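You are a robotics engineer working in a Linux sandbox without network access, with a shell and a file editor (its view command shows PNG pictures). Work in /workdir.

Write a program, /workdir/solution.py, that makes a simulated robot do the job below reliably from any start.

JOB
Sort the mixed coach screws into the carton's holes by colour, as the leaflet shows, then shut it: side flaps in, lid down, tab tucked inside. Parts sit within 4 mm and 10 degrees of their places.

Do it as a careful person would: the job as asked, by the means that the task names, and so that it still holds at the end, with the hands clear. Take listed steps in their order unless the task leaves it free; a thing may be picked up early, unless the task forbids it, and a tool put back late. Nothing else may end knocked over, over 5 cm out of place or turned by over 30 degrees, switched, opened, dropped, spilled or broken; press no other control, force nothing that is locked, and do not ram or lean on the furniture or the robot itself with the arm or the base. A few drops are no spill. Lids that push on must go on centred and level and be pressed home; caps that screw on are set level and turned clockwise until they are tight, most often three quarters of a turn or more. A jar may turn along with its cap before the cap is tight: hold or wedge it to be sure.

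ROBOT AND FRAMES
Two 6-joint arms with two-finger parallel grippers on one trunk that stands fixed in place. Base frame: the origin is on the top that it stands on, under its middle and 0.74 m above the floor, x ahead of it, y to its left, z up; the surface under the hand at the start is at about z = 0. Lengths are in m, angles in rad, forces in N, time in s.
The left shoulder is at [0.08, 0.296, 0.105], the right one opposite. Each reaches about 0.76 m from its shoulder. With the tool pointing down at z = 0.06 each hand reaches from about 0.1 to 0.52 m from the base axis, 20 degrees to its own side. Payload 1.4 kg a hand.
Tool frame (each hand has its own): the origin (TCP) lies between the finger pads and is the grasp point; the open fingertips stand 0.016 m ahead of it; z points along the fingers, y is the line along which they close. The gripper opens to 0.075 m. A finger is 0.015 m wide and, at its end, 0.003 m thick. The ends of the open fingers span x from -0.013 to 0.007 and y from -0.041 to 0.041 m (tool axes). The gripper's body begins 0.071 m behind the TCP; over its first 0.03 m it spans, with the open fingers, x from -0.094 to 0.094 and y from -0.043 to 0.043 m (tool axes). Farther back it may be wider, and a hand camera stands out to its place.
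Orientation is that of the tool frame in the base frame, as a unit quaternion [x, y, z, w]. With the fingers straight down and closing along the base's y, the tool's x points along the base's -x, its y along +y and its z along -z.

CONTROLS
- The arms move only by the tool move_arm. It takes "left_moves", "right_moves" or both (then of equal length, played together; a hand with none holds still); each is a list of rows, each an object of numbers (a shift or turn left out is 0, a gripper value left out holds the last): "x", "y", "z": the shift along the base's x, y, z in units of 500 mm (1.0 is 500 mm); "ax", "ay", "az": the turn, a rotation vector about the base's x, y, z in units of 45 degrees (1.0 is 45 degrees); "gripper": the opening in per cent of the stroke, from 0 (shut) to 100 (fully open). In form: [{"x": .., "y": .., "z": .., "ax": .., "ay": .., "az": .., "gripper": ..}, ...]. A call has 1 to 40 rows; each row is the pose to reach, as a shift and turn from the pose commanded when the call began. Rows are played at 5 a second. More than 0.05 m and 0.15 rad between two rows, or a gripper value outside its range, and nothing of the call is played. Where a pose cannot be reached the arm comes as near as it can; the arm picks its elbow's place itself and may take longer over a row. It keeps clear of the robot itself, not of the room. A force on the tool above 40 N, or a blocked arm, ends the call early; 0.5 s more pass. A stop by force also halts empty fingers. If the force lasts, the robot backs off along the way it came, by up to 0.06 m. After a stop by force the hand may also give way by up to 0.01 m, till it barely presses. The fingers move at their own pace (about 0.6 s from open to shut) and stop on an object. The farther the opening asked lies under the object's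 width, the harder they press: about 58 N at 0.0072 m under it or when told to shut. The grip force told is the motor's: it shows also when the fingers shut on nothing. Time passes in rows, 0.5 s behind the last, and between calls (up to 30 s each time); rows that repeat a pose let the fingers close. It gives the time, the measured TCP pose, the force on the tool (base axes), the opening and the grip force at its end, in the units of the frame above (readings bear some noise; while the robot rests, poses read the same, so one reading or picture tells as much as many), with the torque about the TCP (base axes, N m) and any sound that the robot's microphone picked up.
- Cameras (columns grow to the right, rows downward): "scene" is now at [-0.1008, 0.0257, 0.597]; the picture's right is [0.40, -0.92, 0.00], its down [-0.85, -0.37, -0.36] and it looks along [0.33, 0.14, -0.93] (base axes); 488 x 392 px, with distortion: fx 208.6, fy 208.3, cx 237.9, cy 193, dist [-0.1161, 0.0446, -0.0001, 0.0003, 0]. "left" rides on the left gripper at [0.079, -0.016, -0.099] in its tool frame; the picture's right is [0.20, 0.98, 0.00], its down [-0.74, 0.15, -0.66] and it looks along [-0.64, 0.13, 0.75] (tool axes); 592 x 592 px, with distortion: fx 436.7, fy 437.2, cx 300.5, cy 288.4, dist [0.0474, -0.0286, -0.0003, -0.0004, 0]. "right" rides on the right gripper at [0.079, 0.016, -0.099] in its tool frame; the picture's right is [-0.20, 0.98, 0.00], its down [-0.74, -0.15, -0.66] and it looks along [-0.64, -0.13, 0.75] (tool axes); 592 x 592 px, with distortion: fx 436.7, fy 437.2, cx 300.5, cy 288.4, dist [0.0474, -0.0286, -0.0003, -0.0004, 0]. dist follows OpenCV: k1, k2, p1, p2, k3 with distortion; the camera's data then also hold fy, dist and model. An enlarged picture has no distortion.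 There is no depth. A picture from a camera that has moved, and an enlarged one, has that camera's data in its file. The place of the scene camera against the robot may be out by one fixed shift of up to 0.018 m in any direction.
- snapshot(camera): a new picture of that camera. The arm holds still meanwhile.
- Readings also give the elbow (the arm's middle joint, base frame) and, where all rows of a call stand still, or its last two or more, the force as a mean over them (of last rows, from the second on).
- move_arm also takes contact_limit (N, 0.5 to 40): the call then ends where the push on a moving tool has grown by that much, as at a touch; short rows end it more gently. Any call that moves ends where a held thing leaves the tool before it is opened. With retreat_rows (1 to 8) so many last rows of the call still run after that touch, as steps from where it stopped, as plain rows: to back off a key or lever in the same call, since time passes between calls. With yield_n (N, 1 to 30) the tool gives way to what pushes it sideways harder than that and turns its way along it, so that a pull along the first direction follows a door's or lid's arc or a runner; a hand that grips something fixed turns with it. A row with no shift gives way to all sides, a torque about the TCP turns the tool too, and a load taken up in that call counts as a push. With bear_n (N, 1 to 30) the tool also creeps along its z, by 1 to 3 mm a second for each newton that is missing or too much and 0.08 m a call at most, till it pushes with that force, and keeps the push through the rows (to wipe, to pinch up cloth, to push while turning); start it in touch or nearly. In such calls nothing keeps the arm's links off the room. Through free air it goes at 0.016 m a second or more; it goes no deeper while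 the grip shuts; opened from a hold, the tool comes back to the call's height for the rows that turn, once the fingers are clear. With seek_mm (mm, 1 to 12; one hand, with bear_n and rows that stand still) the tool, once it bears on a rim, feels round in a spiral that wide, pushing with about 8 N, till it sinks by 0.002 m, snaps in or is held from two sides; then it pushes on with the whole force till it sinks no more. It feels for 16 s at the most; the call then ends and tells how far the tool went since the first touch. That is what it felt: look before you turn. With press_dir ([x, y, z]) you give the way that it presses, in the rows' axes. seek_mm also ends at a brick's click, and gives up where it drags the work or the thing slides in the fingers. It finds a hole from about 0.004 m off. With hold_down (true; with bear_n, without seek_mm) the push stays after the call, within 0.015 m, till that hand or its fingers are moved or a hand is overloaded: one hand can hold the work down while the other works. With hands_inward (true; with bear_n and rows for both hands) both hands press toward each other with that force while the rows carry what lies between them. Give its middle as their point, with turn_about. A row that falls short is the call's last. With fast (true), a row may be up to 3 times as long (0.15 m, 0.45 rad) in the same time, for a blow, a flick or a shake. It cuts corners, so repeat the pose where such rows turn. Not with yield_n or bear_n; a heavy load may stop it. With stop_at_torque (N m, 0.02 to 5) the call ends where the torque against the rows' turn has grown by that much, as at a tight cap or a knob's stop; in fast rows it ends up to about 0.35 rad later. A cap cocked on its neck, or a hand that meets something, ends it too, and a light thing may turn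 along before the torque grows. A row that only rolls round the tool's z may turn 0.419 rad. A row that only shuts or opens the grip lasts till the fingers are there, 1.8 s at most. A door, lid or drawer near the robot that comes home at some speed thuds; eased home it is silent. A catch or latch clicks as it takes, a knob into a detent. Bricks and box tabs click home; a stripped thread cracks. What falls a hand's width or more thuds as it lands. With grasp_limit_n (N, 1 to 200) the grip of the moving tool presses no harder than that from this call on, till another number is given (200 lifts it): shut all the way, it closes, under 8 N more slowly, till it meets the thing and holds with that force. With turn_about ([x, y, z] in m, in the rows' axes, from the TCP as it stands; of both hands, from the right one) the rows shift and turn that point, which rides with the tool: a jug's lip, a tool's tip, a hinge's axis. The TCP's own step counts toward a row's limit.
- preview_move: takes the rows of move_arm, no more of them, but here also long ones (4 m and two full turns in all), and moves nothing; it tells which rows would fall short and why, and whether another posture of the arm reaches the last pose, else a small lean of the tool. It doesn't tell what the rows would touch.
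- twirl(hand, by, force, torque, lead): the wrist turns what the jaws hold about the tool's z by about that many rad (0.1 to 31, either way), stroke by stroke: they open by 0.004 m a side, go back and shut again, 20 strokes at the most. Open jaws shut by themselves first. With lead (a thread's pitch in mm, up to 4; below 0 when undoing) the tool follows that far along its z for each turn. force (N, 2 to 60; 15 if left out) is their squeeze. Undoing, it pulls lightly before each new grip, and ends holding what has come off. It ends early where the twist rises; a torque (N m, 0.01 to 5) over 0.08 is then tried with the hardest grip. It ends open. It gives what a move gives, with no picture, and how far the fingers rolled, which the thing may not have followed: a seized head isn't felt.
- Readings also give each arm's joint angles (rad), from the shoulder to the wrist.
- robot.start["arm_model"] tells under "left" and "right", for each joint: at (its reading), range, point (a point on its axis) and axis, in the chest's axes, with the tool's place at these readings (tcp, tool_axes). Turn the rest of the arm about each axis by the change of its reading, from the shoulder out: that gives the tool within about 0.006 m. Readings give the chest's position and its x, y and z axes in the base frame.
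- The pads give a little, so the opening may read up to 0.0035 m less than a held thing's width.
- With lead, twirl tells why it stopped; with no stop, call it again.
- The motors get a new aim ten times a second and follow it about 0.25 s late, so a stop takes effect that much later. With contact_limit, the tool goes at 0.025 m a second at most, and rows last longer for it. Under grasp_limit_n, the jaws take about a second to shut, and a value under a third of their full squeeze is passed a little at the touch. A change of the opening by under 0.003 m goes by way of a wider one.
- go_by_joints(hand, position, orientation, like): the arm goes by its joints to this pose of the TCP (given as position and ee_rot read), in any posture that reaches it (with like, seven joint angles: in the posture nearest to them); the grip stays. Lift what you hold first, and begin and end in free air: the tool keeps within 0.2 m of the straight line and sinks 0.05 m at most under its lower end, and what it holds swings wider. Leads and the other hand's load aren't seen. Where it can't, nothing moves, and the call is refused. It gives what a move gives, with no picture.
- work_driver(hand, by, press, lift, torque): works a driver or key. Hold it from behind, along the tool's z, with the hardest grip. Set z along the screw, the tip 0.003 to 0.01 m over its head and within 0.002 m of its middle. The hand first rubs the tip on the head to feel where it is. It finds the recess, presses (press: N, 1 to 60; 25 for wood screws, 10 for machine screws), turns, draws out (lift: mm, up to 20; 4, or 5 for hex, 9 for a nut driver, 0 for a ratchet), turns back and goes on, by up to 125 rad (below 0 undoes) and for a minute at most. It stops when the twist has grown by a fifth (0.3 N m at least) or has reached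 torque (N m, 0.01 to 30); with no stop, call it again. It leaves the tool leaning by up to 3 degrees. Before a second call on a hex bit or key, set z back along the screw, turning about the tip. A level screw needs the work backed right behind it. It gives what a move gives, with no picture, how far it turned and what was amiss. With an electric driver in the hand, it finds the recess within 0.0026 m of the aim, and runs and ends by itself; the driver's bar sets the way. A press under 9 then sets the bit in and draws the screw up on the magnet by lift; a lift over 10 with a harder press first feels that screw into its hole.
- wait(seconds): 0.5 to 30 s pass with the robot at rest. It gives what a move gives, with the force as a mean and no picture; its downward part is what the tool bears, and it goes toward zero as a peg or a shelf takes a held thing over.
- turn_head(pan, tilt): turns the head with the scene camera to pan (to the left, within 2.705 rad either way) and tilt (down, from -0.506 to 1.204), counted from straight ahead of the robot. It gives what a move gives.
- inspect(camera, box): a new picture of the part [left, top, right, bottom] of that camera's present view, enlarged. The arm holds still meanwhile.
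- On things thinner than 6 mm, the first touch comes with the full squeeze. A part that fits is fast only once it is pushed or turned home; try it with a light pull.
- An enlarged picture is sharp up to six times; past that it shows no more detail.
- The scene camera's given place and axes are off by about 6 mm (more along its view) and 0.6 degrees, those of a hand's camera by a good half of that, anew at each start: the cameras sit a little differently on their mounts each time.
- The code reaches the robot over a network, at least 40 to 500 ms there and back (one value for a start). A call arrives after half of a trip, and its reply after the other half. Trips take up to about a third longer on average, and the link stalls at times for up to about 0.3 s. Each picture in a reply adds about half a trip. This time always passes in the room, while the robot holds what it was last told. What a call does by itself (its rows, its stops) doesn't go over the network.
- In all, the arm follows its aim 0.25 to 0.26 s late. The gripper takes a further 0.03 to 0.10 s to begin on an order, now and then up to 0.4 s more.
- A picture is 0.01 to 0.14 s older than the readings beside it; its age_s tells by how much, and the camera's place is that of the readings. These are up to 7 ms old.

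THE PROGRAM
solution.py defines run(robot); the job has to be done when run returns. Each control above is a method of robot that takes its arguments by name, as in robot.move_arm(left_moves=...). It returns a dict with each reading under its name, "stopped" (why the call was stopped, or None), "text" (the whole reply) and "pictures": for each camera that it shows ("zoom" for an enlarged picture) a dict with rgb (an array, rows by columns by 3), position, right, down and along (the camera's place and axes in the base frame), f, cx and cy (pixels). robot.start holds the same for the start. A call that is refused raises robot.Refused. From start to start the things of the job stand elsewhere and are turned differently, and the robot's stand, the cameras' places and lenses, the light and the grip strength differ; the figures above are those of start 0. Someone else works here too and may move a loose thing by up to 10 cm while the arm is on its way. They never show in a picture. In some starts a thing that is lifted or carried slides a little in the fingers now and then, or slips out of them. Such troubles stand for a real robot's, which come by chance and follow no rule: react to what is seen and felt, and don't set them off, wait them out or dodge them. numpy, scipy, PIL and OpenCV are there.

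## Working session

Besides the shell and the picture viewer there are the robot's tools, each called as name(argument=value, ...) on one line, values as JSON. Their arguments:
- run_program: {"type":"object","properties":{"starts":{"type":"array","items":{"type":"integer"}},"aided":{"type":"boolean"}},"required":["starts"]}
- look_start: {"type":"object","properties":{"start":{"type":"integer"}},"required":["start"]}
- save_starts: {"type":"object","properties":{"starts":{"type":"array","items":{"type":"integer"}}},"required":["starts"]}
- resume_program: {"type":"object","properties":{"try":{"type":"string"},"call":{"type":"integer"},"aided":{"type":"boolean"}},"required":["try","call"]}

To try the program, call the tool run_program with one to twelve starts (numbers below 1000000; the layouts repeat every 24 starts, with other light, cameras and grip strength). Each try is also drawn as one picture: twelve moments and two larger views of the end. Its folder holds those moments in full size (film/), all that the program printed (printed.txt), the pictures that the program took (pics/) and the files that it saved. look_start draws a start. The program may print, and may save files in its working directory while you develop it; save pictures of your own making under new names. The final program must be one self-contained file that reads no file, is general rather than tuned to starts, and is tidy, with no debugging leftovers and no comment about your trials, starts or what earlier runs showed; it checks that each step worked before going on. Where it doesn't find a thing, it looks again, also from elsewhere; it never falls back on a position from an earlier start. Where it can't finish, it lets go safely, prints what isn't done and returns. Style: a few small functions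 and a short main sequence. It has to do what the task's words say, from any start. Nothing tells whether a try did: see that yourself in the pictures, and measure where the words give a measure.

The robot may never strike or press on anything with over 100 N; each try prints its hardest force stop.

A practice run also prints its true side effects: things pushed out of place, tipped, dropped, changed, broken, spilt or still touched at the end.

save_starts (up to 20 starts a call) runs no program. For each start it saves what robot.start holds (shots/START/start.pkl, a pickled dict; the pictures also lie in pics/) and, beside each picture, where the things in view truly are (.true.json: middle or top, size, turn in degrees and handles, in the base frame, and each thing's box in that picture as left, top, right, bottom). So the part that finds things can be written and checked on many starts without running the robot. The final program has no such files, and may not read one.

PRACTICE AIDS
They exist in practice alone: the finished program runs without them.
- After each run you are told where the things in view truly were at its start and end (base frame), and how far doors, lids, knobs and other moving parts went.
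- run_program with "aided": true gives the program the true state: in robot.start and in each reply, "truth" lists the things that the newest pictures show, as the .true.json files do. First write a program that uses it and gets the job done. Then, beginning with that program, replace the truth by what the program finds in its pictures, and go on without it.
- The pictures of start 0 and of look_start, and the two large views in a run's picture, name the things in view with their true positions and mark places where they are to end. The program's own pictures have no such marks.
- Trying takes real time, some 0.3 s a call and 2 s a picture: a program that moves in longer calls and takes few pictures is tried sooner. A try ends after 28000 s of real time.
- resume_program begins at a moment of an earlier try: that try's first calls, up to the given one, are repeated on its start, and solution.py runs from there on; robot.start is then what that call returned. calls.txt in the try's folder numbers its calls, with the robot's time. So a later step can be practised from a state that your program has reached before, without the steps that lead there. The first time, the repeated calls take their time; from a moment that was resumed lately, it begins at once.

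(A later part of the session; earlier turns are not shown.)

```bash
cd /workdir && cat src/h_sort.py src/g_scene.py
```

```text
# ---------------------------------------------------------------- sorting

def in_hand(lean):
    """The pose in the tool frame of an upright screw taken with this lean."""
    return frame(GRIP_POINT, attitude(0, lean).T @ attitude(0))


def ease(arm, poses, obstacles, gap, held=None, wanted=5 * MM):
    """How well an arm reaches these poses: 1 at best, under 0 if it does not or would touch something."""
    worst, joints = 1, None
    for pose in poses:
        joints = arm.solve(pose, joints)
        worst = min(worst, (arm.chain.margin(joints) - 0.03) / 0.15)
        if worst < 0:
            break
        worst = min(worst, arm.room(joints, obstacles, gap, held) / wanted,
                    *(0.1 + np.abs(joints - shunned).max() / 0.3 for shunned in arm.shunned))
    return worst


def easiest(ways, rate, trouble):
    """The first of some ways that is easy to go, or else the easiest one."""
    best = (0, None)
    for way in ways:
        best = max(best, (rate(way), way), key=lambda pair: pair[0])
        if best[0] > 0.9:
            break
    if best[0] <= 0:
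        raise Trouble(trouble)
    return best[1]


def best_grip(arm, screw, held, obstacles, gap):
    """Of the six ways to hold a standing screw by its flats, the best: its ease and the tool's pose."""
    ways = []
    for turn in np.arange(6) * 60 * DEG:
        tool = screw @ frame(turn=(0, 0, turn)) @ inverse(held)
        score = ease(arm, [raised(tool, height * MM) for height in (35, 2, 15)], obstacles, gap)
        ways.append((score - 0.1 * abs(arm.solve(tool)[5]) if score > 0 else score, tool))
    return max(ways, key=lambda way: way[0])


def plan(scene, colour, arms):
    """Choose a screw of this colour, its hole, the arm and its lean."""
    carton, choices = scene.carton, []
    for arm, lean in itertools.product(arms, (8, 15, 22, 29, 36, 43)):
        obstacles, held = scene.obstacles(arm, resting=True), in_hand(lean)
        picks = [(best_grip(arm, block.screw(socket), held, obstacles, PICK_GAP)[0], block, socket)
                 for block in scene.blocks for socket, name in block.screws.items()
                 if name == colour and scene.nearest_arm(block) is arm]
        if picks:
            pick_ease, block, socket = max(picks, key=lambda pick: pick[0])
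            for hole in carton.free_holes(colour):
                place_ease, _ = best_grip(arm, carton.screw(hole), held, obstacles, RELEASE_GAP)
                near = HOLES[hole][0] * (1 if arm.side == "right" else -1)
                score = min(pick_ease, place_ease)
                choices.append((score > 0, score + 30 * near - abs(lean - 22) / 100, arm, lean, block, socket, hole))
    return max(choices, key=lambda choice: choice[:2], default=(False,))


def above(arm, pose, least=30 * MM, most=65 * MM):
    """The pose straight above this one, as high as the arm comfortably goes."""
    heights = np.arange(most, least, -5 * MM)
    fits = (height for height in heights if arm.chain.margin(arm.solve(raised(pose, height))) > 0.04)
    return raised(pose, next(fits, least))


def viewpoint(arm, thing, heading, lean=20, wanted=20 * MM, spot=(0, 0)):
    """A tool pose, turned about as asked, from which the hand's camera has a thing, or a spot by it, in view."""
    target, obstacles = apply(thing.pose, (*spot, thing.level)), arm.scene.obstacles(arm)
    poses = (tool_at(target, attitude(heading + swing, lean + tip), apply(arm.mount, np.array([0, -up, 0.94]) * far))
             for up, swing, tip, far in itertools.product(
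                 (0.35, 0.5, 0.1), (0, 25, -25, 50, -50, 80, -80), (0, 12, -12, 24), (0.21, 0.24, 0.27)))
    return easiest(poses, lambda pose: ease(arm, [pose], obstacles, PICK_GAP, arm.held, wanted),
                   f"the {arm.side} hand gets no view of the {thing.name}")


def heading_of(tool):
    """The heading and the lean of a tool pose."""
    return np.arctan2(-tool[0, 1], tool[1, 1]) / DEG, np.arcsin(-tool[2, 0]) / DEG


def check(arm, thing, **search):
    """Look at a thing with the hand's camera; it must be about where it was."""
    view = arm.scene.look(arm)
    if not view.locate(thing, **search):
        raise Trouble(f"the {thing.name} is not where it was")
    return view


def approach(arm, thing, gap, poses):
    """Look at a thing with the hand's camera and go to the first of some poses in its frame."""
    arm.scene.rest(but=arm)
    arm.grip(gap)
    arm.travel(viewpoint(arm, thing, heading_of(thing.pose @ poses[0])[0]))
    check(arm, thing)
    arm.travel(thing.pose @ poses[0])
    return [thing.pose @ pose for pose in poses]


def calibrate(arm):
    """Learn the errors of an arm's readings by looking at the carton from two sides."""
    carton = arm.scene.carton
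    away = carton.pose[:2, 3] - arm.chain.points[0, :2]
    for swing in (-25, 25):
        arm.travel(viewpoint(arm, carton, np.arctan2(away[1], away[0]) / DEG + swing, wanted=35 * MM))
        check(arm, carton, reach=45 * MM)


def pick(arm, block, socket, lean):
    """Take a screw out of its block."""
    scene, held = arm.scene, in_hand(lean)

    def grip_pose():
        score, tool = best_grip(arm, block.screw(socket), held, scene.obstacles(arm), PICK_GAP)
        if score < 0:
            raise Trouble("the screw is out of reach")
        return tool

    arm.grip(PICK_GAP)
    arm.travel(viewpoint(arm, block, *heading_of(grip_pose())))
    check(arm, block)
    place = inverse(block.pose) @ grip_pose()
    arm.travel(raised(block.pose @ place, 25 * MM))
    check(arm, block, reach=8 * MM, turn=2.5 * DEG)
    if arm.go(block.pose @ place, step=5 * MM, contact_limit=15):
        raise Trouble("the fingers met something above the screw")
    arm.settle(block.pose @ place)
    held[[0, 2], 3] = apply(inverse(arm.pose), block.screw(socket)[:3, 3])[[0, 2]]
    arm.grip(0)
    scene.note("gripped", arm.gap, held[:3, 3] / MM)
    colour = block.screws.pop(socket)
    if abs(arm.gap - HEAD_FLATS) > 2.5 * MM:
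        arm.grip(PICK_GAP)
        raise Trouble("the fingers did not get the screw by its head")
    arm.held, arm.colour = held, colour
    arm.go(above(arm, arm.pose), step=8 * MM)


def place(arm, thing, hole):
    """Put the held screw into a hole of the carton or a block."""
    scene = arm.scene

    def grip_pose():
        score, tool = best_grip(arm, thing.screw(hole), arm.held, scene.obstacles(arm), RELEASE_GAP)
        if score < 0:
            raise Trouble("the hole is out of reach")
        return tool

    def height():
        return arm.pose[2, 3] - seat[2, 3]

    arm.travel(viewpoint(arm, thing, *heading_of(grip_pose())))
    check(arm, thing)
    seat = inverse(thing.pose) @ grip_pose()
    arm.travel(above(arm, thing.pose @ seat))
    for shift in ((0, 0), (0, 0), (2.5, 0), (-2.5, 0), (0, 2.5), (0, -2.5), (5, 0), (-5, 0)):
        aim = seat @ frame(np.array([*shift, 0]) * MM)
        arm.go(raised(thing.pose @ aim, 31 * MM))
        check(arm, thing, reach=8 * MM, turn=2.5 * DEG)
        arm.settle(raised(thing.pose @ aim, 29 * MM))
        scene.note("over hole", hole)
        arm.go(raised(thing.pose @ aim, 12 * MM), step=3 * MM)
        scene.note("probe", arm.force, difference(thing.pose @ seat, arm.pose)[:3] / MM)
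        if height() < 19.5 * MM:
            break
    else:
        raise Trouble("the screw does not go into its hole")
    arm.go(raised(arm.pose, -height()), step=4 * MM)
    scene.note("seated", arm.force, difference(thing.pose @ seat, arm.pose)[:3] / MM)
    arm.held, thing.screws[hole] = None, arm.colour
    arm.grip(RELEASE_GAP)
    scene.belief.drift(thing.name, (1 * MM, 1 * MM, 0.5 * DEG))
    arm.go(above(arm, arm.pose))


def sort(scene):
    """Bring the screws from the blocks to the carton, in the leaflet's order."""
    carton = scene.carton
    if min(carton.flaps.values()) <= AJAR:
        return
    missing = [colour for hole, colour in enumerate(HOLE_COLOURS) if hole not in carton.screws]
    for arm in reversed(scene.arms.values()) if missing else ():
        scene.rest(but=arm)
        calibrate(arm)
    for colour in missing:
        choice = plan(scene, colour, [arm])
        if not choice[0]:
            choice = plan(scene, colour, scene.arms.values())
        if not choice[0]:
            raise Trouble(f"no {colour} screw can be brought to its hole")
        _, score, arm, lean, block, socket, hole = choice
        scene.note("plan", colour, arm.side, lean, block.name, socket, hole, score)
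        scene.rest(but=arm)
        pick(arm, block, socket, lean)
        place(arm, carton, hole)
    view = scene.review()
    scene.note("a", "filled")
    if not all(view.hole_is_filled(carton, hole) for hole in range(len(HOLES))):
        raise Trouble("a hole of the carton is empty")


class Scene:
    """The robot and the things around it."""

    def __init__(self, robot):
        self.robot, self.belief, self.things = robot, Belief(), []
        self.belief.reset("scene camera", 0, [10 * MM] * 3 + [0.7 * DEG] * 3)
        self.arms = {side: Arm(self, side) for side in ("left", "right")}
        self.carton, self.leaflet = Carton(self.belief, "carton"), Leaflet(self.belief, "leaflet")
        self.blocks = [Block(self.belief, name) for name in ("first block", "second block")]
        self.overview, self.tidy = None, {}  # `tidy`: the things' plans while no screw lay about

    def note(self, *words):
        pass

    def boxes(self, without=None):
        return [part for thing in self.things if thing is not without for part in thing.boxes(thing.pose)]

    def nearest_arm(self, thing):
        return self.arms["left" if thing.pose[1, 3] > self.carton.pose[1, 3] else "right"]

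    def obstacles(self, arm, without=None, resting=False):
        """The boxes and the balls that an arm has to keep clear of."""
        other, = (other for other in self.arms.values() if other is not arm)
        return SURROUNDINGS + self.boxes(without), other.balls(other.stance if resting else other.joints)

    def play(self, paths, gap=None, **options):
        """Move the arms along paths of joint angles. Tells whether a touch ended the move."""
        count = max(map(len, paths.values()))
        paths = {arm: [arm.joints] + path + path[-1:] * (count - len(path)) for arm, path in paths.items()}
        for first in range(0, count, 40):
            moves = {arm.side + "_moves": arm.rows(path[first:first + 41], gap) for arm, path in paths.items()}
            reply = self.robot.move_arm(**moves, **options)
            for arm in self.arms.values():
                arm.read(reply)
            if reply["stopped"] and "contact_limit" in options:
                return True
            if reply["stopped"] or "out of reach" in reply["text"]:
                raise Trouble(f"a move ended early: {reply['stopped'] or 'out of reach'}")
        return False

    def look(self, arm=None):
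        name = arm.side if arm else "scene"
        return View(self, self.robot.snapshot(camera=name)["pictures"][name], arm)

    def zoom(self, centre, radius):
        """An enlarged picture of a place from the scene camera."""
        size = np.array(self.overview.rgb.shape[1::-1])
        half = size * np.clip(radius * self.overview.scale(centre) / size[1], 1 / 12, 0.5)
        middle = np.clip(self.overview.pixels(centre), half, size - half)
        reply = self.robot.inspect(camera="scene", box=[int(value) for value in (*(middle - half), *(middle + half))])
        return View(self, reply["pictures"]["zoom"])

    def sight(self, thing):
        """Look closely at a thing with the scene camera. Gives the view, or None if the thing is not there."""
        view = self.zoom(apply(thing.pose, (0, 0, thing.level)), thing.radius + 20 * MM)
        if thing.covered:
            view.gauge_lid(thing)
        return view if view.locate(thing) else None

    def find(self, thing):
        """Look for a thing all over the table with the scene camera, and add it to the known ones."""
        places = itertools.product(np.arange(0.06, 0.38, thing.tile) + thing.tile / 2,
                                   np.arange(-0.38, 0.58, thing.tile) + thing.tile / 2)
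        matches = [self.overview.search(thing, place, 0.55 * thing.tile, thing.turns) for place in places]
        last_seen = [self.belief[thing.name]] if thing.name in self.belief.slots else []
        ranked = [place for place in last_seen + [place for _, place in sorted(matches, key=lambda match: -match[0])]
                  if all(np.linalg.norm(place[:2] - other.pose[:2, 3]) > 0.09 for other in self.things)]
        for place in ranked[:4]:
            self.belief.reset(thing.name, place, UNKNOWN_PLACE)
            if self.sight(thing):
                self.things.append(thing)
                return
        raise Trouble(f"the {thing.name} is not to be seen")

    def rest(self, but=None):
        for arm in sorted(self.arms.values(), key=lambda arm: -arm.pose[2, 3]):
            if arm is not but:
                arm.rest()

    def survey(self, pan, swing):
        """Find the things, with the arms out of the way."""
        left = self.arms["left"]
        left.stance = REST["left"] + (swing, 0, 0, 0, 0, 0)
        left.rest()
        self.robot.turn_head(pan=pan, tilt=1.05)
        self.belief.drift("scene camera", [3 * MM] * 3 + [0.2 * DEG] * 3)
        self.overview, self.things = self.look(), []
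        for thing in (self.carton, *self.blocks, self.leaflet):
            self.find(thing)

    def lost(self):
        """The colours of the screws that are not known to stand in a block or in the carton."""
        standing = Counter(colour for thing in (self.carton, *self.blocks) for colour in thing.screws.values())
        return list((Counter(HOLE_COLOURS) - standing).elements())

    def count(self):
        """See which screws stand in the blocks, and whether a lost one has dropped into its hole."""
        for block in self.blocks:
            view = self.zoom(apply(block.pose, (0, 0, BLOCK_Z)), 75 * MM)
            wood = np.median(view.colours(apply(block.pose, ring((0, 0, BLOCK_Z), 45 * MM, 24)[:, 0])), axis=1)
            block.screws = {socket: name for socket in range(4) if (name := view.screw_colour(block.screw(socket), wood))}
            self.note("colours", block.screws)
        for colour in self.lost() if self.tidy else ():
            view = self.review()
            filled = [hole for hole in self.carton.free_holes(colour) if view.hole_is_filled(self.carton, hole)]
            self.carton.screws.update(dict.fromkeys(filled[:1], colour))
        if not self.tidy and not self.lost():
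            self.tidy = {thing: self.plan(thing) for thing in (self.carton, *self.blocks)}

    def plan(self, thing):
        return self.zoom(apply(thing.pose, (0, 0, BLOCK_Z)), 160 * MM).plan(thing)

    def changes(self):
        return [(thing, self.plan(thing) - before) for thing, before in self.tidy.items()]

    def review(self):
        """A view of the carton from the scene camera, with the arms out of the way."""
        self.rest()
        self.belief.drift(self.carton.name, (4 * MM, 4 * MM, 2 * DEG))
        if view := self.sight(self.carton):
            return view
        raise Trouble("the carton is not where it was")
```

```bash
cd /workdir && cat src/a_base.py src/d_arm.py
```

```text
"""Sort coach screws into their carton by colour and shut the carton.

The scene camera finds the things and checks each step; the hand cameras guide the fingers.
Every picture of a known thing also refines the errors of the arms' readings and the cameras.
Lengths are in metres; the angles in the tables below and in attitude() are in degrees.
"""
import contextlib
import functools
import itertools
from collections import Counter

import cv2
import numpy as np
from scipy import ndimage
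from scipy.spatial.distance import cdist
from scipy.spatial.transform import Rotation

MM = 0.001
DEG = np.pi / 180

# The carton's frame: x along the front to the right, y towards the lid, z up from the table.
HOLES = [np.array([x, y, 28.5]) * MM for x in (-51, -17, 17, 51) for y in (20, -20)]
HOLE_COLOURS = ["yellow"] * 4 + ["black"] * 2 + ["zinc"] * 2
INSERT_Z = 28.5 * MM
CARDS = {"left": (39, 34.5), "right": (39, 34.5), "lid": (75, 86), "tab": (72, 15.3)}  # mm: half width, length
OPEN = {"left": 132, "right": 138, "lid": 128, "tab": 36}
AJAR, HOME = 35, 2.2  # where a creased flap or lid comes to rest, and the most that a shut lid stands open
# Tucking, stage by stage: the y of the front and of the rear fingertip, and their height (mm).
TUCK = ((-59, 13, 115), (-59, 13, 76), (-52, 16, 75.5), (-46, 19, 75), (-37.5, 21, 75), (-37.5, 21, 68),
        (-37.5, 21, 56), (-39.5, 21, 51), (-42.5, 21, 46), (-47, 21, 46), (-47, 21, 62), (-50, 21, 120))
TUCK_SHIFTS = (0, 1.5, -1.5, 3)  # mm along y, from one try to the next

# The blocks, and the screws, whose frame lies in the middle of the head with z down the shank.
BLOCK_HALF, BLOCK_Z = 55 * MM, 28 * MM
SOCKETS = [np.array([x, y, 28]) * MM for x in (-25, 25) for y in (-25, 25)]
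HEAD_FLATS, HEAD_HALF, TIP = 13 * MM, 2.8 * MM, 43.2 * MM
HEAD_IN_BLOCK, HEAD_IN_CARTON = 49.2 * MM, 47.2 * MM

# The hand, in the tool frame.
STROKE = 75 * MM
FINGERTIP, FINGER_CORNER = np.array([0, 0, 16]) * MM, np.array([6, 0, 16]) * MM
GRIP_POINT = np.array([-2, 0, 6]) * MM
NIP_POINT = np.array([0, 0, 12]) * MM  # the grip point for a screw that lies flat
PICK_GAP, RELEASE_GAP = 28 * MM, 20 * MM
NIPS = ((180, -20), (180, -5), (180, 10), (0, 40), (0, 25), (0, 10), (0, -10), (180, 25), (180, 40))  # heading, lean
# Standing a screw up in a socket, stage by stage: the share of the way to upright, and how deep its tip is (mm).
STANDING = ((0, -25), (0, -5), (0, 4), (0.35, 6), (0.7, 8), (1, 11), (1, 21))
ROW_UNITS = np.array([0.5] * 3 + [np.pi / 4] * 3)
REST = {"left": np.array([-0.3, -0.8, 1.95, 0.5, 1.57, 0]), "right": np.array([0, -0.8, 1.95, 0.5, 1.57, 0])}

ATTEMPTS = 10
LOOKOUTS = ((0.3, 0), (0.3, 0), (0.05, 0.5), (0.55, -0.25))  # by attempt: the head's pan, the left arm's swing


class Trouble(Exception):
    """A step did not work."""


# ---------------------------------------------------------------- geometry

def frame(position=(0, 0, 0), turn=(0, 0, 0)):
    """A 4 x 4 pose from a position and a rotation vector or matrix."""
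    pose = np.eye(4)
    turn = np.asarray(turn, float)
    pose[:3, :3] = turn if turn.ndim == 2 else cv2.Rodrigues(turn)[0]
    pose[:3, 3] = position
    return pose


def inverse(pose):
    return frame(-pose[:3, :3].T @ pose[:3, 3], pose[:3, :3].T)


def apply(pose, points):
    return np.asarray(points) @ pose[:3, :3].T + pose[:3, 3]


def on_table(x, y, yaw):
    return frame((x, y, 0), (0, 0, yaw))


def yaw_of(pose):
    return np.arctan2(pose[1, 0], pose[0, 0])


def raised(pose, height):
    return frame((0, 0, height)) @ pose


def difference(start, end):
    """Shift and rotation vector, in the outer frame's axes, that lead from one pose to another."""
    turn = Rotation.from_matrix(end[:3, :3] @ start[:3, :3].T).as_rotvec()
    return np.concatenate([end[:3, 3] - start[:3, 3], turn])


def moved(pose, step):
    return frame(pose[:3, 3] + step[:3], frame(turn=step[3:])[:3, :3] @ pose[:3, :3])


def attitude(heading, lean=0, roll=0):
    """The tool pointing down, its camera looking along `heading`, its fingers leant that way."""
    turn = Rotation.from_euler("ZYX", [heading, -lean, roll], degrees=True).as_matrix()
    return turn @ np.diag([-1.0, 1, -1])


def tool_at(point, turn, tool_point):
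    """The tool pose with this rotation that brings a point of the tool to a place."""
    return frame(point - turn @ tool_point, turn)


def box(pose, low, high):
    """A box between two corners (mm) of a frame, as its inverse pose and half sizes."""
    low, high = np.array(low) * MM, np.array(high) * MM
    return inverse(pose @ frame((low + high) / 2)), (high - low) / 2


def clearance(balls, boxes):
    """The least distance between balls (x, y, z, radius) and boxes."""
    poses, halves = map(np.array, zip(*boxes))
    local = balls[:, :3] @ poses[:, :3, :3].transpose(0, 2, 1) + poses[:, None, :3, 3]
    outside = np.abs(local) - halves[:, None]
    distance = np.linalg.norm(np.maximum(outside, 0), axis=2) + np.minimum(outside.max(2), 0)
    return (distance - balls[:, 3]).min()


def spacing(balls, others):
    """The least distance between two sets of balls."""
    return (cdist(balls[:, :3], others[:, :3]) - balls[:, 3:] - others[:, 3]).min()


def hidden(eye, points, boxes):
    """Which of the points a box hides from the eye."""
    result = np.zeros(len(points), bool)
    for pose, half in boxes:
        start = apply(pose, eye)
        ray = apply(pose, points) - start + 1e-9
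        near, far = (-half - start) / ray, (half - start) / ray
        enter, leave = np.minimum(near, far).max(1), np.maximum(near, far).min(1)
        result |= (enter < leave) & (enter < 0.995) & (leave > 0)
    return result


# ---------------------------------------------------------------- shapes

def hinge(part, angles):
    """The frame of a flap, the lid or the tab in the carton's: x along the fold, y along the card."""
    if part == "tab":
        return hinge("lid", angles) @ frame((0, CARDS["lid"][1] * MM, 0), ((angles["tab"] - 90) * DEG, 0, 0))
    place, yaw = {"left": ((-75, 0, 57), -90), "right": ((75, 0, 57), 90),
                  "lid": ((0, 45, 58), 180)}[part]
    return frame(np.array(place) * MM, (0, 0, yaw * DEG)) @ frame(turn=(angles[part] * DEG, 0, 0))


def screw_boxes(screw):
    return [box(screw, (-7.5, -6.5, -2.8), (7.5, 6.5, 2.8)), box(screw, (-4, -4, 0), (4, 4, 43))]


def upright(pose, place, height):
    """The pose of a screw that stands at a place of a thing, its flats facing the thing's x."""
    return pose @ frame((*place[:2], height), attitude(90))


def lying(pose, head, yaw):
    """The pose of a screw that lies on a thing, its tip pointing along `yaw`."""
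    return pose @ frame(head, (0, 0, yaw)) @ frame(turn=(0, np.pi / 2, 0))


@functools.lru_cache
def hand_balls(gap, side):
    """Balls that fill the fingers, the gripper's body and the camera, in the tool frame."""
    balls = []
    for back in (2.5, 7, 13, 20, 28, 37, 47, 58, 70):
        thick = np.interp(back, (0, 28, 80), (2.5, 7, 28))
        edge = np.interp(back, (0, 22, 55, 61, 71), (-5.5, -24, -54, -64, -95))
        radius = max(0.6 * thick, 2.5)
        for x in np.linspace(edge + radius, 6 - radius, int((6 - edge) / (1.7 * radius)) + 1):
            balls += [(x, way * (gap / MM + thick) / 2, 16 - back, radius) for way in (-1, 1)]
    wide = max(gap / MM / 2 + 14, 34)
    balls += [(x, y, -80, 17) for x in np.linspace(-81, -7, 4) for y in np.linspace(-wide, wide, 4)]
    balls += [(-44, 0, z, 32) for z in (-110, -145, -180)]
    out = 1 if side == "right" else -1
    balls += [(x, out * (x + 44) / 7.3, -116, 9) for x in (0, 20, 40, 60)] + [(88, out * 18, -111, 20)]
    return np.array(balls) * MM


SURROUNDINGS = [box(np.eye(4), *corners) for corners in (
    ((-900, -900, -50), (900, 900, 0)),  # the table
    ((-50, -50, 0), (50, 50, 25)), ((-25, -25, 0), (25, 25, 600)),  # the scene camera's pole
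    ((25, 265, 0), (95, 335, 70)), ((25, -335, 0), (95, -265, 70)),  # the arms' feet
    ((540, -900, 0), (900, 900, 900)), ((-900, -900, 0), (900, -445, 900)))]  # the ends of the work space
UNKNOWN_PLACE = (0.05, 0.05, 0.3)
SCREW_BALLS = np.array([(0, 0, 0, 7.5)] + [(0, 0, z, 4) for z in (10, 17, 24, 31, 39)]) * MM


def placed(pose, balls):
    return np.c_[apply(pose, balls[:, :3]), balls[:, 3]]



class Arm:
    """One arm. Its poses are the true ones as far as the belief knows; its joint angles are as read."""

    def __init__(self, scene, side):
        start = scene.robot.start
        self.scene, self.side, self.chain = scene, side, Chain(start, side)
        scene.belief.reset(side, Chain.EXPECTED, Chain.SPREAD)
        scene.belief.reset(side + " camera", 0, [3.5 * MM] * 3 + [0.3 * DEG] * 3)
        self.held, self.colour = None, None  # a held screw's pose in the tool frame, and its colour
        self.shunned = []  # postures in which something went wrong
        self.joints, self.stance = self.chain.zero, REST[side]
        self.read(start)
        self.mount = inverse(self.chain.pose(self.joints)) @ camera_pose(start["pictures"][side])

    def read(self, reply):
        angles = np.array(reply[self.side + "_joint angles"])[Chain.JOINTS]
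        turn = Rotation.from_quat(reply[self.side + "_ee_rot"]).as_matrix()
        finer = self.chain.solve(frame(reply[self.side + "_position"], turn), angles)
        keep = np.exp(-np.abs(angles - self.joints).max() / 0.3)  # the play changes as the arm moves
        self.scene.belief.drift(self.side, Chain.SPREAD[6:12] * np.sqrt(1 - keep ** 2), keep, slice(6, 12))
        self.joints = angles if finer is None else finer
        self.gap, self.force = reply[self.side + "_finger_gap"], np.array(reply[self.side + "_ft_force"])
        if self.held is not None and self.gap < 3 * MM:
            self.held = None
            raise Trouble("the screw slipped out of the fingers")

    @property
    def errors(self):
        return self.scene.belief[self.side]

    @property
    def pose(self):
        return self.chain.pose(self.joints, self.errors)

    def solve(self, goal, near=None):
        return self.chain.solve(goal, near, self.errors)

    def balls(self, joints, gap=None, held=None):
        """Balls that fill the upper arm (five), the forearm and wrist (seven), the hand and a held screw."""
        tool, points, axes = self.chain.links(joints, self.errors)
        line = np.vstack([points[1] + np.outer(np.arange(5) / 4, points[2] - points[1]),
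                          points[2] + np.outer(np.arange(1, 6) / 5, points[3] - points[2]),
                          points[4], points[4] - 0.03 * axes[4] * axes[0, 2]])
        hand = hand_balls(round(self.gap if gap is None else gap, 3), self.side)
        screw = [] if held is None else [placed(tool @ held, SCREW_BALLS)]
        return np.vstack([np.column_stack([line, [0.05, 0.04, 0.04, 0.04, 0.05] + [0.04] * 7]), placed(tool, hand)] + screw)

    def room(self, joints, obstacles, gap=None, held=None):
        """How far the arm in a posture is from boxes and balls, and its hand from its upper arm."""
        boxes, others = obstacles
        balls = self.balls(joints, gap, held)
        return min(clearance(balls[1:], boxes), spacing(balls, others), spacing(balls[12:], balls[:5]))

    def glide(self, start, end, pace=1.0):
        """Joint angles, row by row, from one posture to another."""
        poses = [self.chain.pose(joints) for joints in np.linspace(start, end, 5)]
        steps = np.array([difference(*pair) for pair in zip(poses, poses[1:])]).reshape(-1, 2, 3)
        rows = 4 * (np.linalg.norm(steps, axis=2) / (0.036, 0.12)).max() / pace
        return list(np.linspace(start, end, int(rows) + 2)[1:])

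    def route(self, end):
        """A way to a posture that keeps clear of everything: straight, or by a small detour."""
        start = self.joints
        room = functools.partial(self.room, obstacles=self.scene.obstacles(self), held=self.held)
        ends = [(self.chain.pose(joints)[:3, 3], room(joints) - 0.3 * abs(room(joints)) - MM) for joints in (start, end)]

        def free(joints):
            place = self.chain.pose(joints)[:3, 3]
            needed = min(tight + 0.15 * np.linalg.norm(place - near) for near, tight in ends)
            return room(joints) >= min(15 * MM, needed)

        lift, chance = np.array([0, -0.6, -0.2, -0.2, 0, 0]), np.random.default_rng(0)
        for detour in np.linspace(0, 1, 150):
            stops = [start + (end - start) * share + detour * (lift + 0.5 * chance.normal(size=6))
                     for share in (0.15, 0.85)]
            legs = list(zip([start] + stops, stops + [end]))
            if min(map(self.chain.margin, stops)) >= min(0.05, self.chain.margin(start), self.chain.margin(end)) and all(
                    free(joints) for leg in legs for joints in self.glide(*leg, pace=0.4)):
                return [joints for leg in legs for joints in self.glide(*leg)]
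        raise Trouble(f"the {self.side} arm finds no free way")

    def line(self, *goals, step=15 * MM):
        """Joint angles, row by row, that take the tool straight through these poses."""
        pose, path = self.pose, [self.joints]
        for goal in goals:
            change = difference(pose, goal)
            rows = int(max(np.linalg.norm(change[:3]) / step, np.linalg.norm(change[3:]) / 0.1)) + 1
            for share in np.arange(1, rows + 1) / rows:
                path.append(self.solve(moved(pose, change * share), path[-1]))
                if self.chain.margin(path[-1]) < min(0.005, self.chain.margin(self.joints) - 0.005):
                    raise Trouble(f"the {self.side} arm does not reach")
            pose = goal
        return path[1:]

    def rows(self, path, gap):
        """The rows of move_arm for a path. As it begins at the reading, they make up for any lag."""
        grip = {} if gap is None else {"gripper": float(min(100 * gap / STROKE, 100))}
        steps = [difference(self.chain.pose(path[0]), self.chain.pose(joints)) for joints in path[1:]]
        return [dict(zip(("x", "y", "z", "ax", "ay", "az"), map(float, step / ROW_UNITS)), **grip)
                for step in steps]

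    def play(self, path, gap=None, **options):
        return self.scene.play({self: path}, gap, **options)

    def go(self, *goals, step=15 * MM, gap=None, **options):
        return self.play(self.line(*goals, step=step), gap, **options)

    def press(self, *goals, step, gap=None):
        """Go on against a touch. The next move then begins at the aim and not at the reading."""
        path = self.line(*goals, step=step)
        self.play(path, gap)
        self.joints = path[-1]

    def travel(self, goal):
        end = self.solve(goal)
        if self.chain.margin(end) < 0.02:
            raise Trouble(f"the {self.side} arm does not reach")
        self.play(self.route(end))

    def settle(self, goal):
        """Bring the tool exactly to a pose nearby."""
        for _ in range(4):
            if np.abs(difference(self.pose, goal) * (1, 1, 1, 0.05, 0.05, 0.05)).max() < 0.6 * MM:
                return
            self.go(goal)

    def grip(self, gap, **options):
        self.play([self.joints] * 2, gap, **options)

    def rest(self):
        """Stand upright, out of the other arm's and the scene camera's way."""
        if np.abs(self.joints - self.stance).max() > 0.1:
            self.play(self.route(self.stance))
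```

```bash
cd /workdir && cat src/e_things.py src/f_view.py
```

```text
# ---------------------------------------------------------------- things

def trace(corners, step=3):
    """Short pieces of edge along a line through corners (mm). Seen from outside, the side on
    their right is the lighter one."""
    corners, pieces = np.array(corners, float), []
    for start, end in zip(corners, corners[1:]):
        count = max(1, round(np.linalg.norm(end - start) / step))
        shares = ((np.arange(count) + 0.5) / count)[:, None, None] + [[0], [0.001]]
        pieces.append(start + shares * (end - start))
    return np.concatenate(pieces) * MM


def patch(left, right, near, far, z, dark=True):
    """The edge of a rectangle (mm) that is darker or lighter than what lies around it."""
    corners = [(left, near, z), (right, near, z), (right, far, z), (left, far, z), (left, near, z)]
    return trace(corners if dark else corners[::-1])


def ring(centre, radius, count=12):
    """The edge of a dark disc."""
    angles = np.arange(count)[:, None] * 2 * np.pi / count + [0, 0.01]
    return centre + radius * np.dstack([np.cos(angles), np.sin(angles), 0 * angles])


# The edges that the carton is known by. Those of the lid and the tab are given in the lid's frame.
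HOLE_RIMS = [ring(place, 4.5 * MM) for place in HOLES]
LABELS = [patch(-68.4, -0.6, -8, 8, 28.5), patch(1, 33, -8, 8, 28.5), patch(35, 68.2, -8, 8, 28.5, dark=False)]
FRONT_STRIPE = apply(frame(turn=(90 * DEG, 0, 0)), patch(-74.5, 74.5, 39.6, 50.2, 45.2))
LID_PRINT = np.concatenate([trace([(-75.3, 75, 1.3), (-75.3, 0, 1.3), (75.3, 0, 1.3), (75.3, 75, 1.3)]),
                            patch(-73.4, 73.4, 10.5, 26.3, 1.3)])
TAB_FOLD, TAB_EDGE = trace([(-62, 86, 1), (62, 86, 1)]), trace([(-62, 95.6, -12), (62, 95.6, -12)])
# Where the colour of a screw and of the carton's insert is read.
HEAD_SPOTS = np.vstack([ring((0, 0, -HEAD_HALF), radius * MM)[:, 0] for radius in (2, 3.5, 5)])
SHANK_SPOTS = np.vstack([ring((0, 0, depth * MM), 2.5 * MM, 6)[:, 0] for depth in range(0, 20, 3)])
INSERT_SPOTS = np.array([(x * MM, y * MM, INSERT_Z) for x in (-34, 0, 34) for y in (-14, 14, 30)])
PLAN = np.dstack(np.meshgrid(*[np.arange(-150, 151) * MM] * 2))  # where a fallen screw is sought around a thing


def blueness(rgb):
    """Tells the table from card and wood, and their lit faces from the dark ones."""
    return (rgb[..., 2] - rgb[..., 0]) / (rgb.mean(2) / 2 + rgb.mean() / 2 + 5)


class Thing:
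    """Something on the table, with edges for the cameras to find and boxes for the arms to avoid."""

    contrast, covered = staticmethod(blueness), False

    def __init__(self, belief, name):
        self.belief, self.name, self.screws = belief, name, {}
        self.names = (name,)  # the entries of the belief that the place of its edges depends on

    @property
    def pose(self):
        return on_table(*self.belief[self.name])

    def floor(self, places):
        """Where the middle of a screw's head is if it lies at these places (x, y), on the thing or beside it."""
        return np.concatenate([places, 5.5 * MM + BLOCK_Z * (np.abs(places) < self.half).all(-1, keepdims=True)], -1)


class Block(Thing):
    """A block with four sockets; `screws` gives the colour of the screw in each full one."""

    half, radius, level, tile, turns = BLOCK_HALF, 90 * MM, BLOCK_Z, 0.16, np.arange(-135, -45, 6) * DEG
    EDGE = trace([(55, -53, 0), (55, 53, 0)])

    def screw(self, socket):
        return upright(self.pose, SOCKETS[socket], HEAD_IN_BLOCK)

    def edges(self, eye, belief):
        sides = []
        for side in (frame(turn=(0, 0, quarter * np.pi / 2)) for quarter in range(4)):
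            face = (eye @ side[:3, 0] - BLOCK_HALF) / eye[2]  # how much of this side shows
            for height in (BLOCK_Z,) if face < 0.01 else (BLOCK_Z, 0) if face > 0.15 else ():
                sides.append(apply(side, self.EDGE + (0, 0, height)))
        return np.concatenate(sides)

    def boxes(self, pose):
        return [box(pose, (-54.9, -54.9, 0.1), (54.9, 54.9, 27.9))] + [
            part for socket in self.screws for part in screw_boxes(upright(pose, SOCKETS[socket], HEAD_IN_BLOCK))]


class Carton(Thing):
    """The carton; `screws` gives the colour in each full hole, `flaps` how far each flap is open."""

    half, radius, tile, turns = (75 * MM, 45 * MM), 90 * MM, 0.32, np.arange(-160, -20, 5) * DEG

    def __init__(self, belief, name):
        super().__init__(belief, name)
        self.names, self.flaps = (name, "lid"), {part: OPEN[part] for part in ("left", "right")}
        self.shifts = itertools.cycle(TUCK_SHIFTS)
        self.expect_lid(OPEN["lid"])

    def expect_lid(self, angle):
        self.belief.reset("lid", angle * DEG, [4 * DEG])

    @property
    def angles(self):
        return {**OPEN, **self.flaps, "lid": self.belief["lid"][0] / DEG}

    @property
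    def covered(self):
        """Whether the lid hides the inside, so that the carton is known by the lid's print."""
        return self.angles["lid"] < 60

    @property
    def level(self):
        return 70 * MM if self.covered else INSERT_Z

    def contrast(self, rgb):
        return blueness(rgb) if self.covered else np.log(rgb[..., 2] + 10)

    def free_holes(self, colour):
        return [hole for hole, name in enumerate(HOLE_COLOURS) if name == colour and hole not in self.screws]

    def screw(self, hole):
        return upright(self.pose, HOLES[hole], HEAD_IN_CARTON)

    def edges(self, eye, belief):
        if not self.covered:
            return np.concatenate([rim for hole, rim in enumerate(HOLE_RIMS) if hole not in self.screws] + LABELS)
        lid = hinge("lid", {"lid": belief["lid"][0] / DEG})
        if eye[1] > -0.1:
            return apply(lid, LID_PRINT)
        end = TAB_EDGE if self.angles["lid"] > 15 else TAB_FOLD
        return np.concatenate([apply(lid, LID_PRINT), apply(lid, end), FRONT_STRIPE])

    def boxes(self, pose, without=None):
        walls = [box(pose, (-75, y, 0), (75, y + 1, 56)) for y in (-45, 44)]
        walls += [box(pose, (x, -45, 0), (x + 1, 45, 56)) for x in (-75, 74)]
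        cards = [box(pose @ hinge(part, self.angles), (-half, 0, -0.5), (half, length, 0.5))
                 for part, (half, length) in CARDS.items() if part != without]
        return [box(pose, (-75, -45, 0), (75, 45, 28))] + walls + cards + [
            part for hole in self.screws for part in screw_boxes(upright(pose, HOLES[hole], HEAD_IN_CARTON))]


class Leaflet(Thing):
    """The leaflet on its stand; its frame lies in the middle of its lower edge."""

    radius, level, tile, turns = 350 * MM, 0, 0.16, np.arange(-120, -58, 3) * DEG
    SHEET = frame(turn=(63 * DEG, 0, 0))
    EDGE = apply(SHEET, trace([(-210, 100, 0), (-210, 0, 0), (210, 0, 0), (210, 100, 0)], 6))

    def edges(self, eye, belief):
        return self.EDGE

    def boxes(self, pose):
        return [box(pose @ self.SHEET, (-209, 1, -40), (209, 297, -1))]


# ---------------------------------------------------------------- seeing

def camera_pose(picture):
    turn = np.array([picture[axis] for axis in ("right", "down", "along")]).T
    return frame(picture["position"], Rotation.from_matrix(turn).as_matrix())


def sample(image, pixels):
    return ndimage.map_coordinates(image, (pixels[..., 1], pixels[..., 0]), order=1, mode="nearest")


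def normals(pieces):
    """Unit vectors to the lighter side of pieces of edge in a picture."""
    along = pieces[:, 1] - pieces[:, 0]
    return along[:, ::-1] * (-1, 1) / np.linalg.norm(along, axis=1, keepdims=True)


def grain(images):
    """The edges in some images as complex numbers, whose angle is twice that of the slope."""
    down, right = np.nan_to_num(np.gradient(images, axis=(1, 2)))
    return ((right + 1j * down) ** 2).sum(0)


def screw_outline(change):
    """The best match of a lying screw in the change between two plans: its score, head (x, y) and yaw."""
    change = change - np.nanmedian(change, axis=(1, 2), keepdims=True)
    tint = np.nan_to_num(np.clip(np.linalg.norm(change - 0.8 * change.mean(0), axis=0) / 0.12 - 1, -1, 1))
    edges, matches = grain(change) / (np.abs(grain(change)) + 0.01), []
    for yaw in np.arange(0, 360, 5) * DEG:
        along, across = np.moveaxis(PLAN[100:-100, 100:-100] @ frame(turn=(0, 0, yaw))[:2, :2], 2, 0) / MM
        shape = np.abs(across) < np.interp(along, (-3.2, -3, 3, 3.2, 35, 43), (0, 7, 7, 4, 4, 0))
        shape = cv2.GaussianBlur(shape / shape.sum(), None, 0.7)
        outline = 1.5 * grain([shape]) / np.abs(grain([shape])).sum()
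        scores = sum(cv2.filter2D(image, -1, model, borderType=cv2.BORDER_CONSTANT)
                     for image, model in ((tint, shape), (edges.real, outline.real), (edges.imag, outline.imag)))
        _, score, _, (column, row) = cv2.minMaxLoc(scores)
        matches.append((score, PLAN[row, column], yaw))
    return max(matches, key=lambda match: match[0])


class View:
    """A picture and the camera that took it: the scene camera, or that of an arm."""

    def __init__(self, scene, picture, arm=None):
        self.scene, self.arm = scene, arm
        self.names = (arm.side + " camera", arm.side) if arm else ("scene camera",)
        self.rgb, self.stated = picture["rgb"].astype(np.float32), camera_pose(picture)
        if arm:  # count the camera's stated place from the tool
            self.joints, self.stated = arm.joints, inverse(arm.chain.pose(arm.joints)) @ self.stated
        self.focal = np.array([picture["f"], picture.get("fy", picture["f"])])
        self.centre, self.dist = np.array([picture["cx"], picture["cy"]]), picture.get("dist", (0, 0))
        self.free = self.free_of(np.vstack([a.balls(a.joints, held=a.held) for a in scene.arms.values()]))

    def pose(self, belief=None):
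        belief = belief or self.scene.belief
        pose = self.stated @ frame(*belief[self.names[0]].reshape(2, 3))
        return self.arm.chain.pose(self.joints, belief[self.arm.side]) @ pose if self.arm else pose

    def pixels(self, points, belief=None):
        local = apply(inverse(self.pose(belief)), points)
        flat = local[..., :2] / np.maximum(local[..., 2:], MM)
        square = np.minimum((flat ** 2).sum(-1, keepdims=True), 3)
        return flat * (1 + self.dist[0] * square + self.dist[1] * square ** 2) * self.focal + self.centre

    def scale(self, points, belief=None):
        """Pixels a metre at these points."""
        return self.focal[0] / np.maximum(apply(inverse(self.pose(belief)), points)[..., 2], MM)

    def free_of(self, balls):
        """A mask of the pixels that these balls do not cover."""
        free = np.pad(np.ones(np.array(self.rgb.shape[:2]) - 8, np.uint8), 4)
        for pixel, scale, radius in zip(self.pixels(balls[:, :3]), self.scale(balls[:, :3]), balls[:, 3]):
            if self.focal[0] / scale > radius + 15 * MM:
                cv2.circle(free, tuple(map(int, pixel)), int(scale * (radius + 2 * MM)), 0, -1)
        return free

    def search(self, thing, centre, reach, turns):
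        """The best match of a thing's edges within reach of a place, as its score and x, y, yaw."""
        cell, eye, middle = thing.radius / 60, self.pose()[:3, 3], np.array([*centre, thing.level])
        steps = np.arange(-int(reach / cell) - 60, int(reach / cell) + 61) * cell
        places = middle + np.dstack(np.meshgrid(steps, -steps, [0]))
        pixels = self.pixels(places)
        blur = max(0.5, self.scale(middle) * cell / 2)
        plan = sample(cv2.GaussianBlur(thing.contrast(self.rgb), None, min(blur, 6)), pixels)
        covered = hidden(eye, places.reshape(-1, 3), self.scene.boxes(without=thing)).reshape(plan.shape)
        free = (sample(self.free, pixels) * ~ndimage.binary_dilation(covered, iterations=2)).astype(np.float32)
        slope = np.dstack(np.gradient(cv2.GaussianBlur(plan, None, 1.0))[::-1])
        slope *= free[..., None] / np.sqrt((slope ** 2).sum(2, keepdims=True) + 0.03 ** 2)
        best = (-np.inf, None)
        for turn in turns:
            pose = on_table(*centre, turn)
            edges = apply(pose, thing.edges(apply(inverse(pose), eye), self.scene.belief))
            edges = edges[~hidden(eye, edges[:, 0], thing.boxes(pose))]
            edges = eye + (edges - eye) * (eye[2] - thing.level) / (eye[2] - edges[..., 2:])
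            pieces = (edges - middle)[..., :2] * (1, -1) / cell + 60
            pieces, model = pieces[np.abs(pieces[:, 0] - 60).max(1) < 60], np.zeros((121, 121, 2), np.float32)
            np.add.at(model, tuple(pieces[:, 0].round().astype(int).T[::-1]), normals(pieces))
            seen = cv2.matchTemplate(free, np.linalg.norm(model, axis=2), cv2.TM_CCORR)
            scores = cv2.matchTemplate(slope, model, cv2.TM_CCORR) / np.sqrt(np.maximum(seen, 0) + 10)
            _, score, _, (column, row) = cv2.minMaxLoc(scores)
            if score > best[0]:
                best = score, np.array([centre[0] + steps[column + 60], centre[1] - steps[row + 60], turn])
        return best

    def match(self, image, edges, belief, reach):
        """Where edges (base frame) show in the picture: the pixels, normals, and which were found."""
        pieces, span = self.pixels(edges, belief), max(1.5, reach * np.median(self.scale(edges[:, 0], belief)))
        across, steps = normals(pieces), np.arange(-int(4 * span) - 4, int(4 * span) + 5) / 4
        profile = sample(image, pieces[:, :1] + steps[:, None] * across[:, None])
        rise, steps = profile[:, 8:] - profile[:, :-8], steps[4:-4]
        peak = (rise * (1 - 0.3 * (steps / span) ** 2)).argmax(1)
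        found = (rise.max(1) > 0.08) & (peak > 0) & (peak < len(steps) - 1)
        return pieces[:, 0] + steps[peak, None] * across, across, found

    def fit(self, thing, prior, reaches=(4 * MM, 2.5 * MM, 1.5 * MM, 1 * MM)):
        """Refine a belief by the thing's edges. Gives it, and the count and share of edges that fit."""
        image, belief, good = cv2.GaussianBlur(thing.contrast(self.rgb), None, 0.8), prior, []
        others = self.scene.boxes(without=thing)
        for reach in reaches:
            pose, eye = on_table(*belief[thing.name]), self.pose(belief)[:3, 3]
            model = functools.partial(thing.edges, apply(inverse(pose), eye))
            edges = apply(pose, model(belief))
            screens = others if thing.covered else others + thing.boxes(pose)
            shown = (sample(self.free, self.pixels(edges[:, 0], belief)) > 0) & ~hidden(eye, edges[:, 0], screens)
            targets, across, found = self.match(image, edges, belief, reach)
            found &= shown
            if found.sum() < 12:
                return prior, 0, 0
            scale = np.median(self.scale(edges[:, 0], belief))
            noise = (0.3 + 0.1 * MM * scale) * np.sqrt(found.sum() / 12)

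            def misfit(trial):
                pixels = self.pixels(apply(on_table(*trial[thing.name]), model(trial)[found, 0]), trial)
                return ((pixels - targets[found]) * across[found]).sum(1) / noise

            tolerance = max(0.7, reach * scale / 2.5) / noise
            belief, _ = prior.given(misfit, self.names + thing.names, belief, tolerance)
            good = np.abs(misfit(belief)) < 1.5 * tolerance
        return belief, good.sum(), good.sum() / shown.sum()

    def locate(self, thing, reach=30 * MM, turn=10 * DEG):
        """Find a thing near its believed place and learn from that. Tells whether it was found."""
        place = self.scene.belief[thing.name]
        _, seen = self.search(thing, place[:2], reach, place[2] + np.arange(-turn, turn + 0.01, 2.5 * DEG))
        marks = np.array([(x, y, thing.level) for x in (-0.04, 0.04) for y in (-0.03, 0.03)])
        pixels = self.pixels(apply(on_table(*seen), marks))
        noise = 4 * MM * self.scale(apply(on_table(*seen), marks))[:, None]

        def misfit(trial):
            return ((self.pixels(apply(on_table(*trial[thing.name]), marks), trial) - pixels) / noise).ravel()

        stayed, shifted = self.scene.belief.copy(), self.scene.belief.copy()
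        stayed.drift(thing.name, (0.2 * MM, 0.2 * MM, 0.1 * DEG))
        shifted.reset(thing.name, seen, UNKNOWN_PLACE)
        fitted, count, share = None, 0, 0
        for belief in (stayed, shifted):
            rough, surprise = belief.given(misfit, (*self.names, thing.name))
            if surprise < 4 and share < 0.85:
                result = self.fit(thing, rough)
                self.scene.note("locate", self.names[-1], thing.name, *result[1:], surprise, "MOVED" * (belief is shifted))
                if result[1] > 1.15 * count:
                    fitted, count, share = result
        if count >= 20 and share >= 0.55:
            self.scene.belief.adopt(fitted)
        return count >= 20 and share >= 0.55

    def gauge_lid(self, carton):
        """Get a first idea of how far the lid of a covered carton stands open."""
        x, y, yaw = self.scene.belief[carton.name]

        def score(angle):
            carton.expect_lid(angle)
            return self.search(carton, (x, y), 30 * MM, yaw + np.arange(-10, 11, 2.5) * DEG)[0]

        carton.expect_lid(max(range(0, 56, 4), key=score))

    def colours(self, points):
        return np.array([sample(channel, self.pixels(points)) for channel in np.moveaxis(self.rgb, 2, 0)]) + 10

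    def plan(self, thing):
        """The colours on and around a thing, as seen from above in its frame; nan where they are hidden."""
        points = apply(thing.pose, thing.floor(PLAN))
        covered = hidden(self.pose()[:3, 3], points.reshape(-1, 3), self.scene.boxes()).reshape(PLAN.shape[:2])
        covered = ndimage.binary_dilation(covered | (sample(self.free, self.pixels(points)) == 0))
        return np.where(covered, np.nan, np.log(self.colours(points), dtype=float))

    def screw_colour(self, screw, wood):
        """The name of the colour of a screw that stands on something brown; None if no screw is there."""
        _, green, blue = self.colours(apply(screw, np.vstack([HEAD_SPOTS, SHANK_SPOTS])))
        if np.percentile(1 - blue / green, 90) > 0.47:  # glare may whiten the head, but not the shank
            return "yellow"
        red, green, _ = np.median(self.colours(apply(screw, HEAD_SPOTS)), axis=1)
        return None if green < 0.83 * red else "zinc" if green > 0.8 * wood[0] else "black"

    def hole_is_filled(self, carton, hole):
        """Whether something other than the insert shows where the head of a screw belongs."""
        insert = np.median(self.colours(apply(carton.pose, INSERT_SPOTS)), axis=1, keepdims=True)
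        change = np.log(self.colours(apply(carton.screw(hole), HEAD_SPOTS)) / insert)
        self.scene.note("filled", hole, np.median(np.linalg.norm(change - 0.6 * change.mean(0), axis=0)))
        return np.median(np.linalg.norm(change - 0.6 * change.mean(0), axis=0)) > 0.15

    def flap_is_folded(self, carton, part):
        """Whether a flap shows its white outside over the carton, in contrast to the lid's brown inside."""
        shades = []
        for card, angle in ((part, AJAR), ("lid", carton.angles["lid"])):
            points = [(x * MM, y * MM, 0) for x in range(-30, 31, 10) for y in (14, 20, 26)]
            red, _, blue = self.colours(apply(carton.pose @ hinge(card, {card: angle}), points))
            shades.append(np.median(blue / red))
        self.scene.note("flap", part, shades[0] / shades[1])
        return shades[0] > 1.2 * shades[1]

    def fingertips(self, backdrop):
        """Learn how a hand's camera sits from where the open fingertips darken a view taken with shut fingers."""
        belief, arm, shade = self.scene.belief, self.arm, (self.rgb.max(2) + 1) / (backdrop.rgb.max(2) + 1)
        tips = apply(arm.pose, [(6 * MM, way * (arm.gap / 2 + 1.4 * MM), 15 * MM) for way in (-1, 1)])
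        seen = []
        for left, top in self.pixels(tips).astype(int) - 45:
            window = cv2.resize(shade[top:top + 90, left:left + 90], None, fx=4, fy=4)
            labels, _ = ndimage.label(window < (np.percentile(window, 2) + np.median(window)) / 2)
            rows, columns = np.nonzero(labels == 1 + np.bincount(labels.ravel())[1:].argmax())
            seen.append((left + (columns[rows < rows.min() + 8].mean() + 0.5) / 4 - 0.5, top + rows.min() / 4 - 0.5))
        fitted, surprise = belief.given(lambda trial: (self.pixels(tips, trial) - seen).ravel() / 0.8, self.names[:1])
        self.scene.note("tips", self.names[1], surprise, fitted[self.names[0]][:3] / MM)
        if surprise < 4.5:
            belief.adopt(fitted)
        return surprise < 4.5
```

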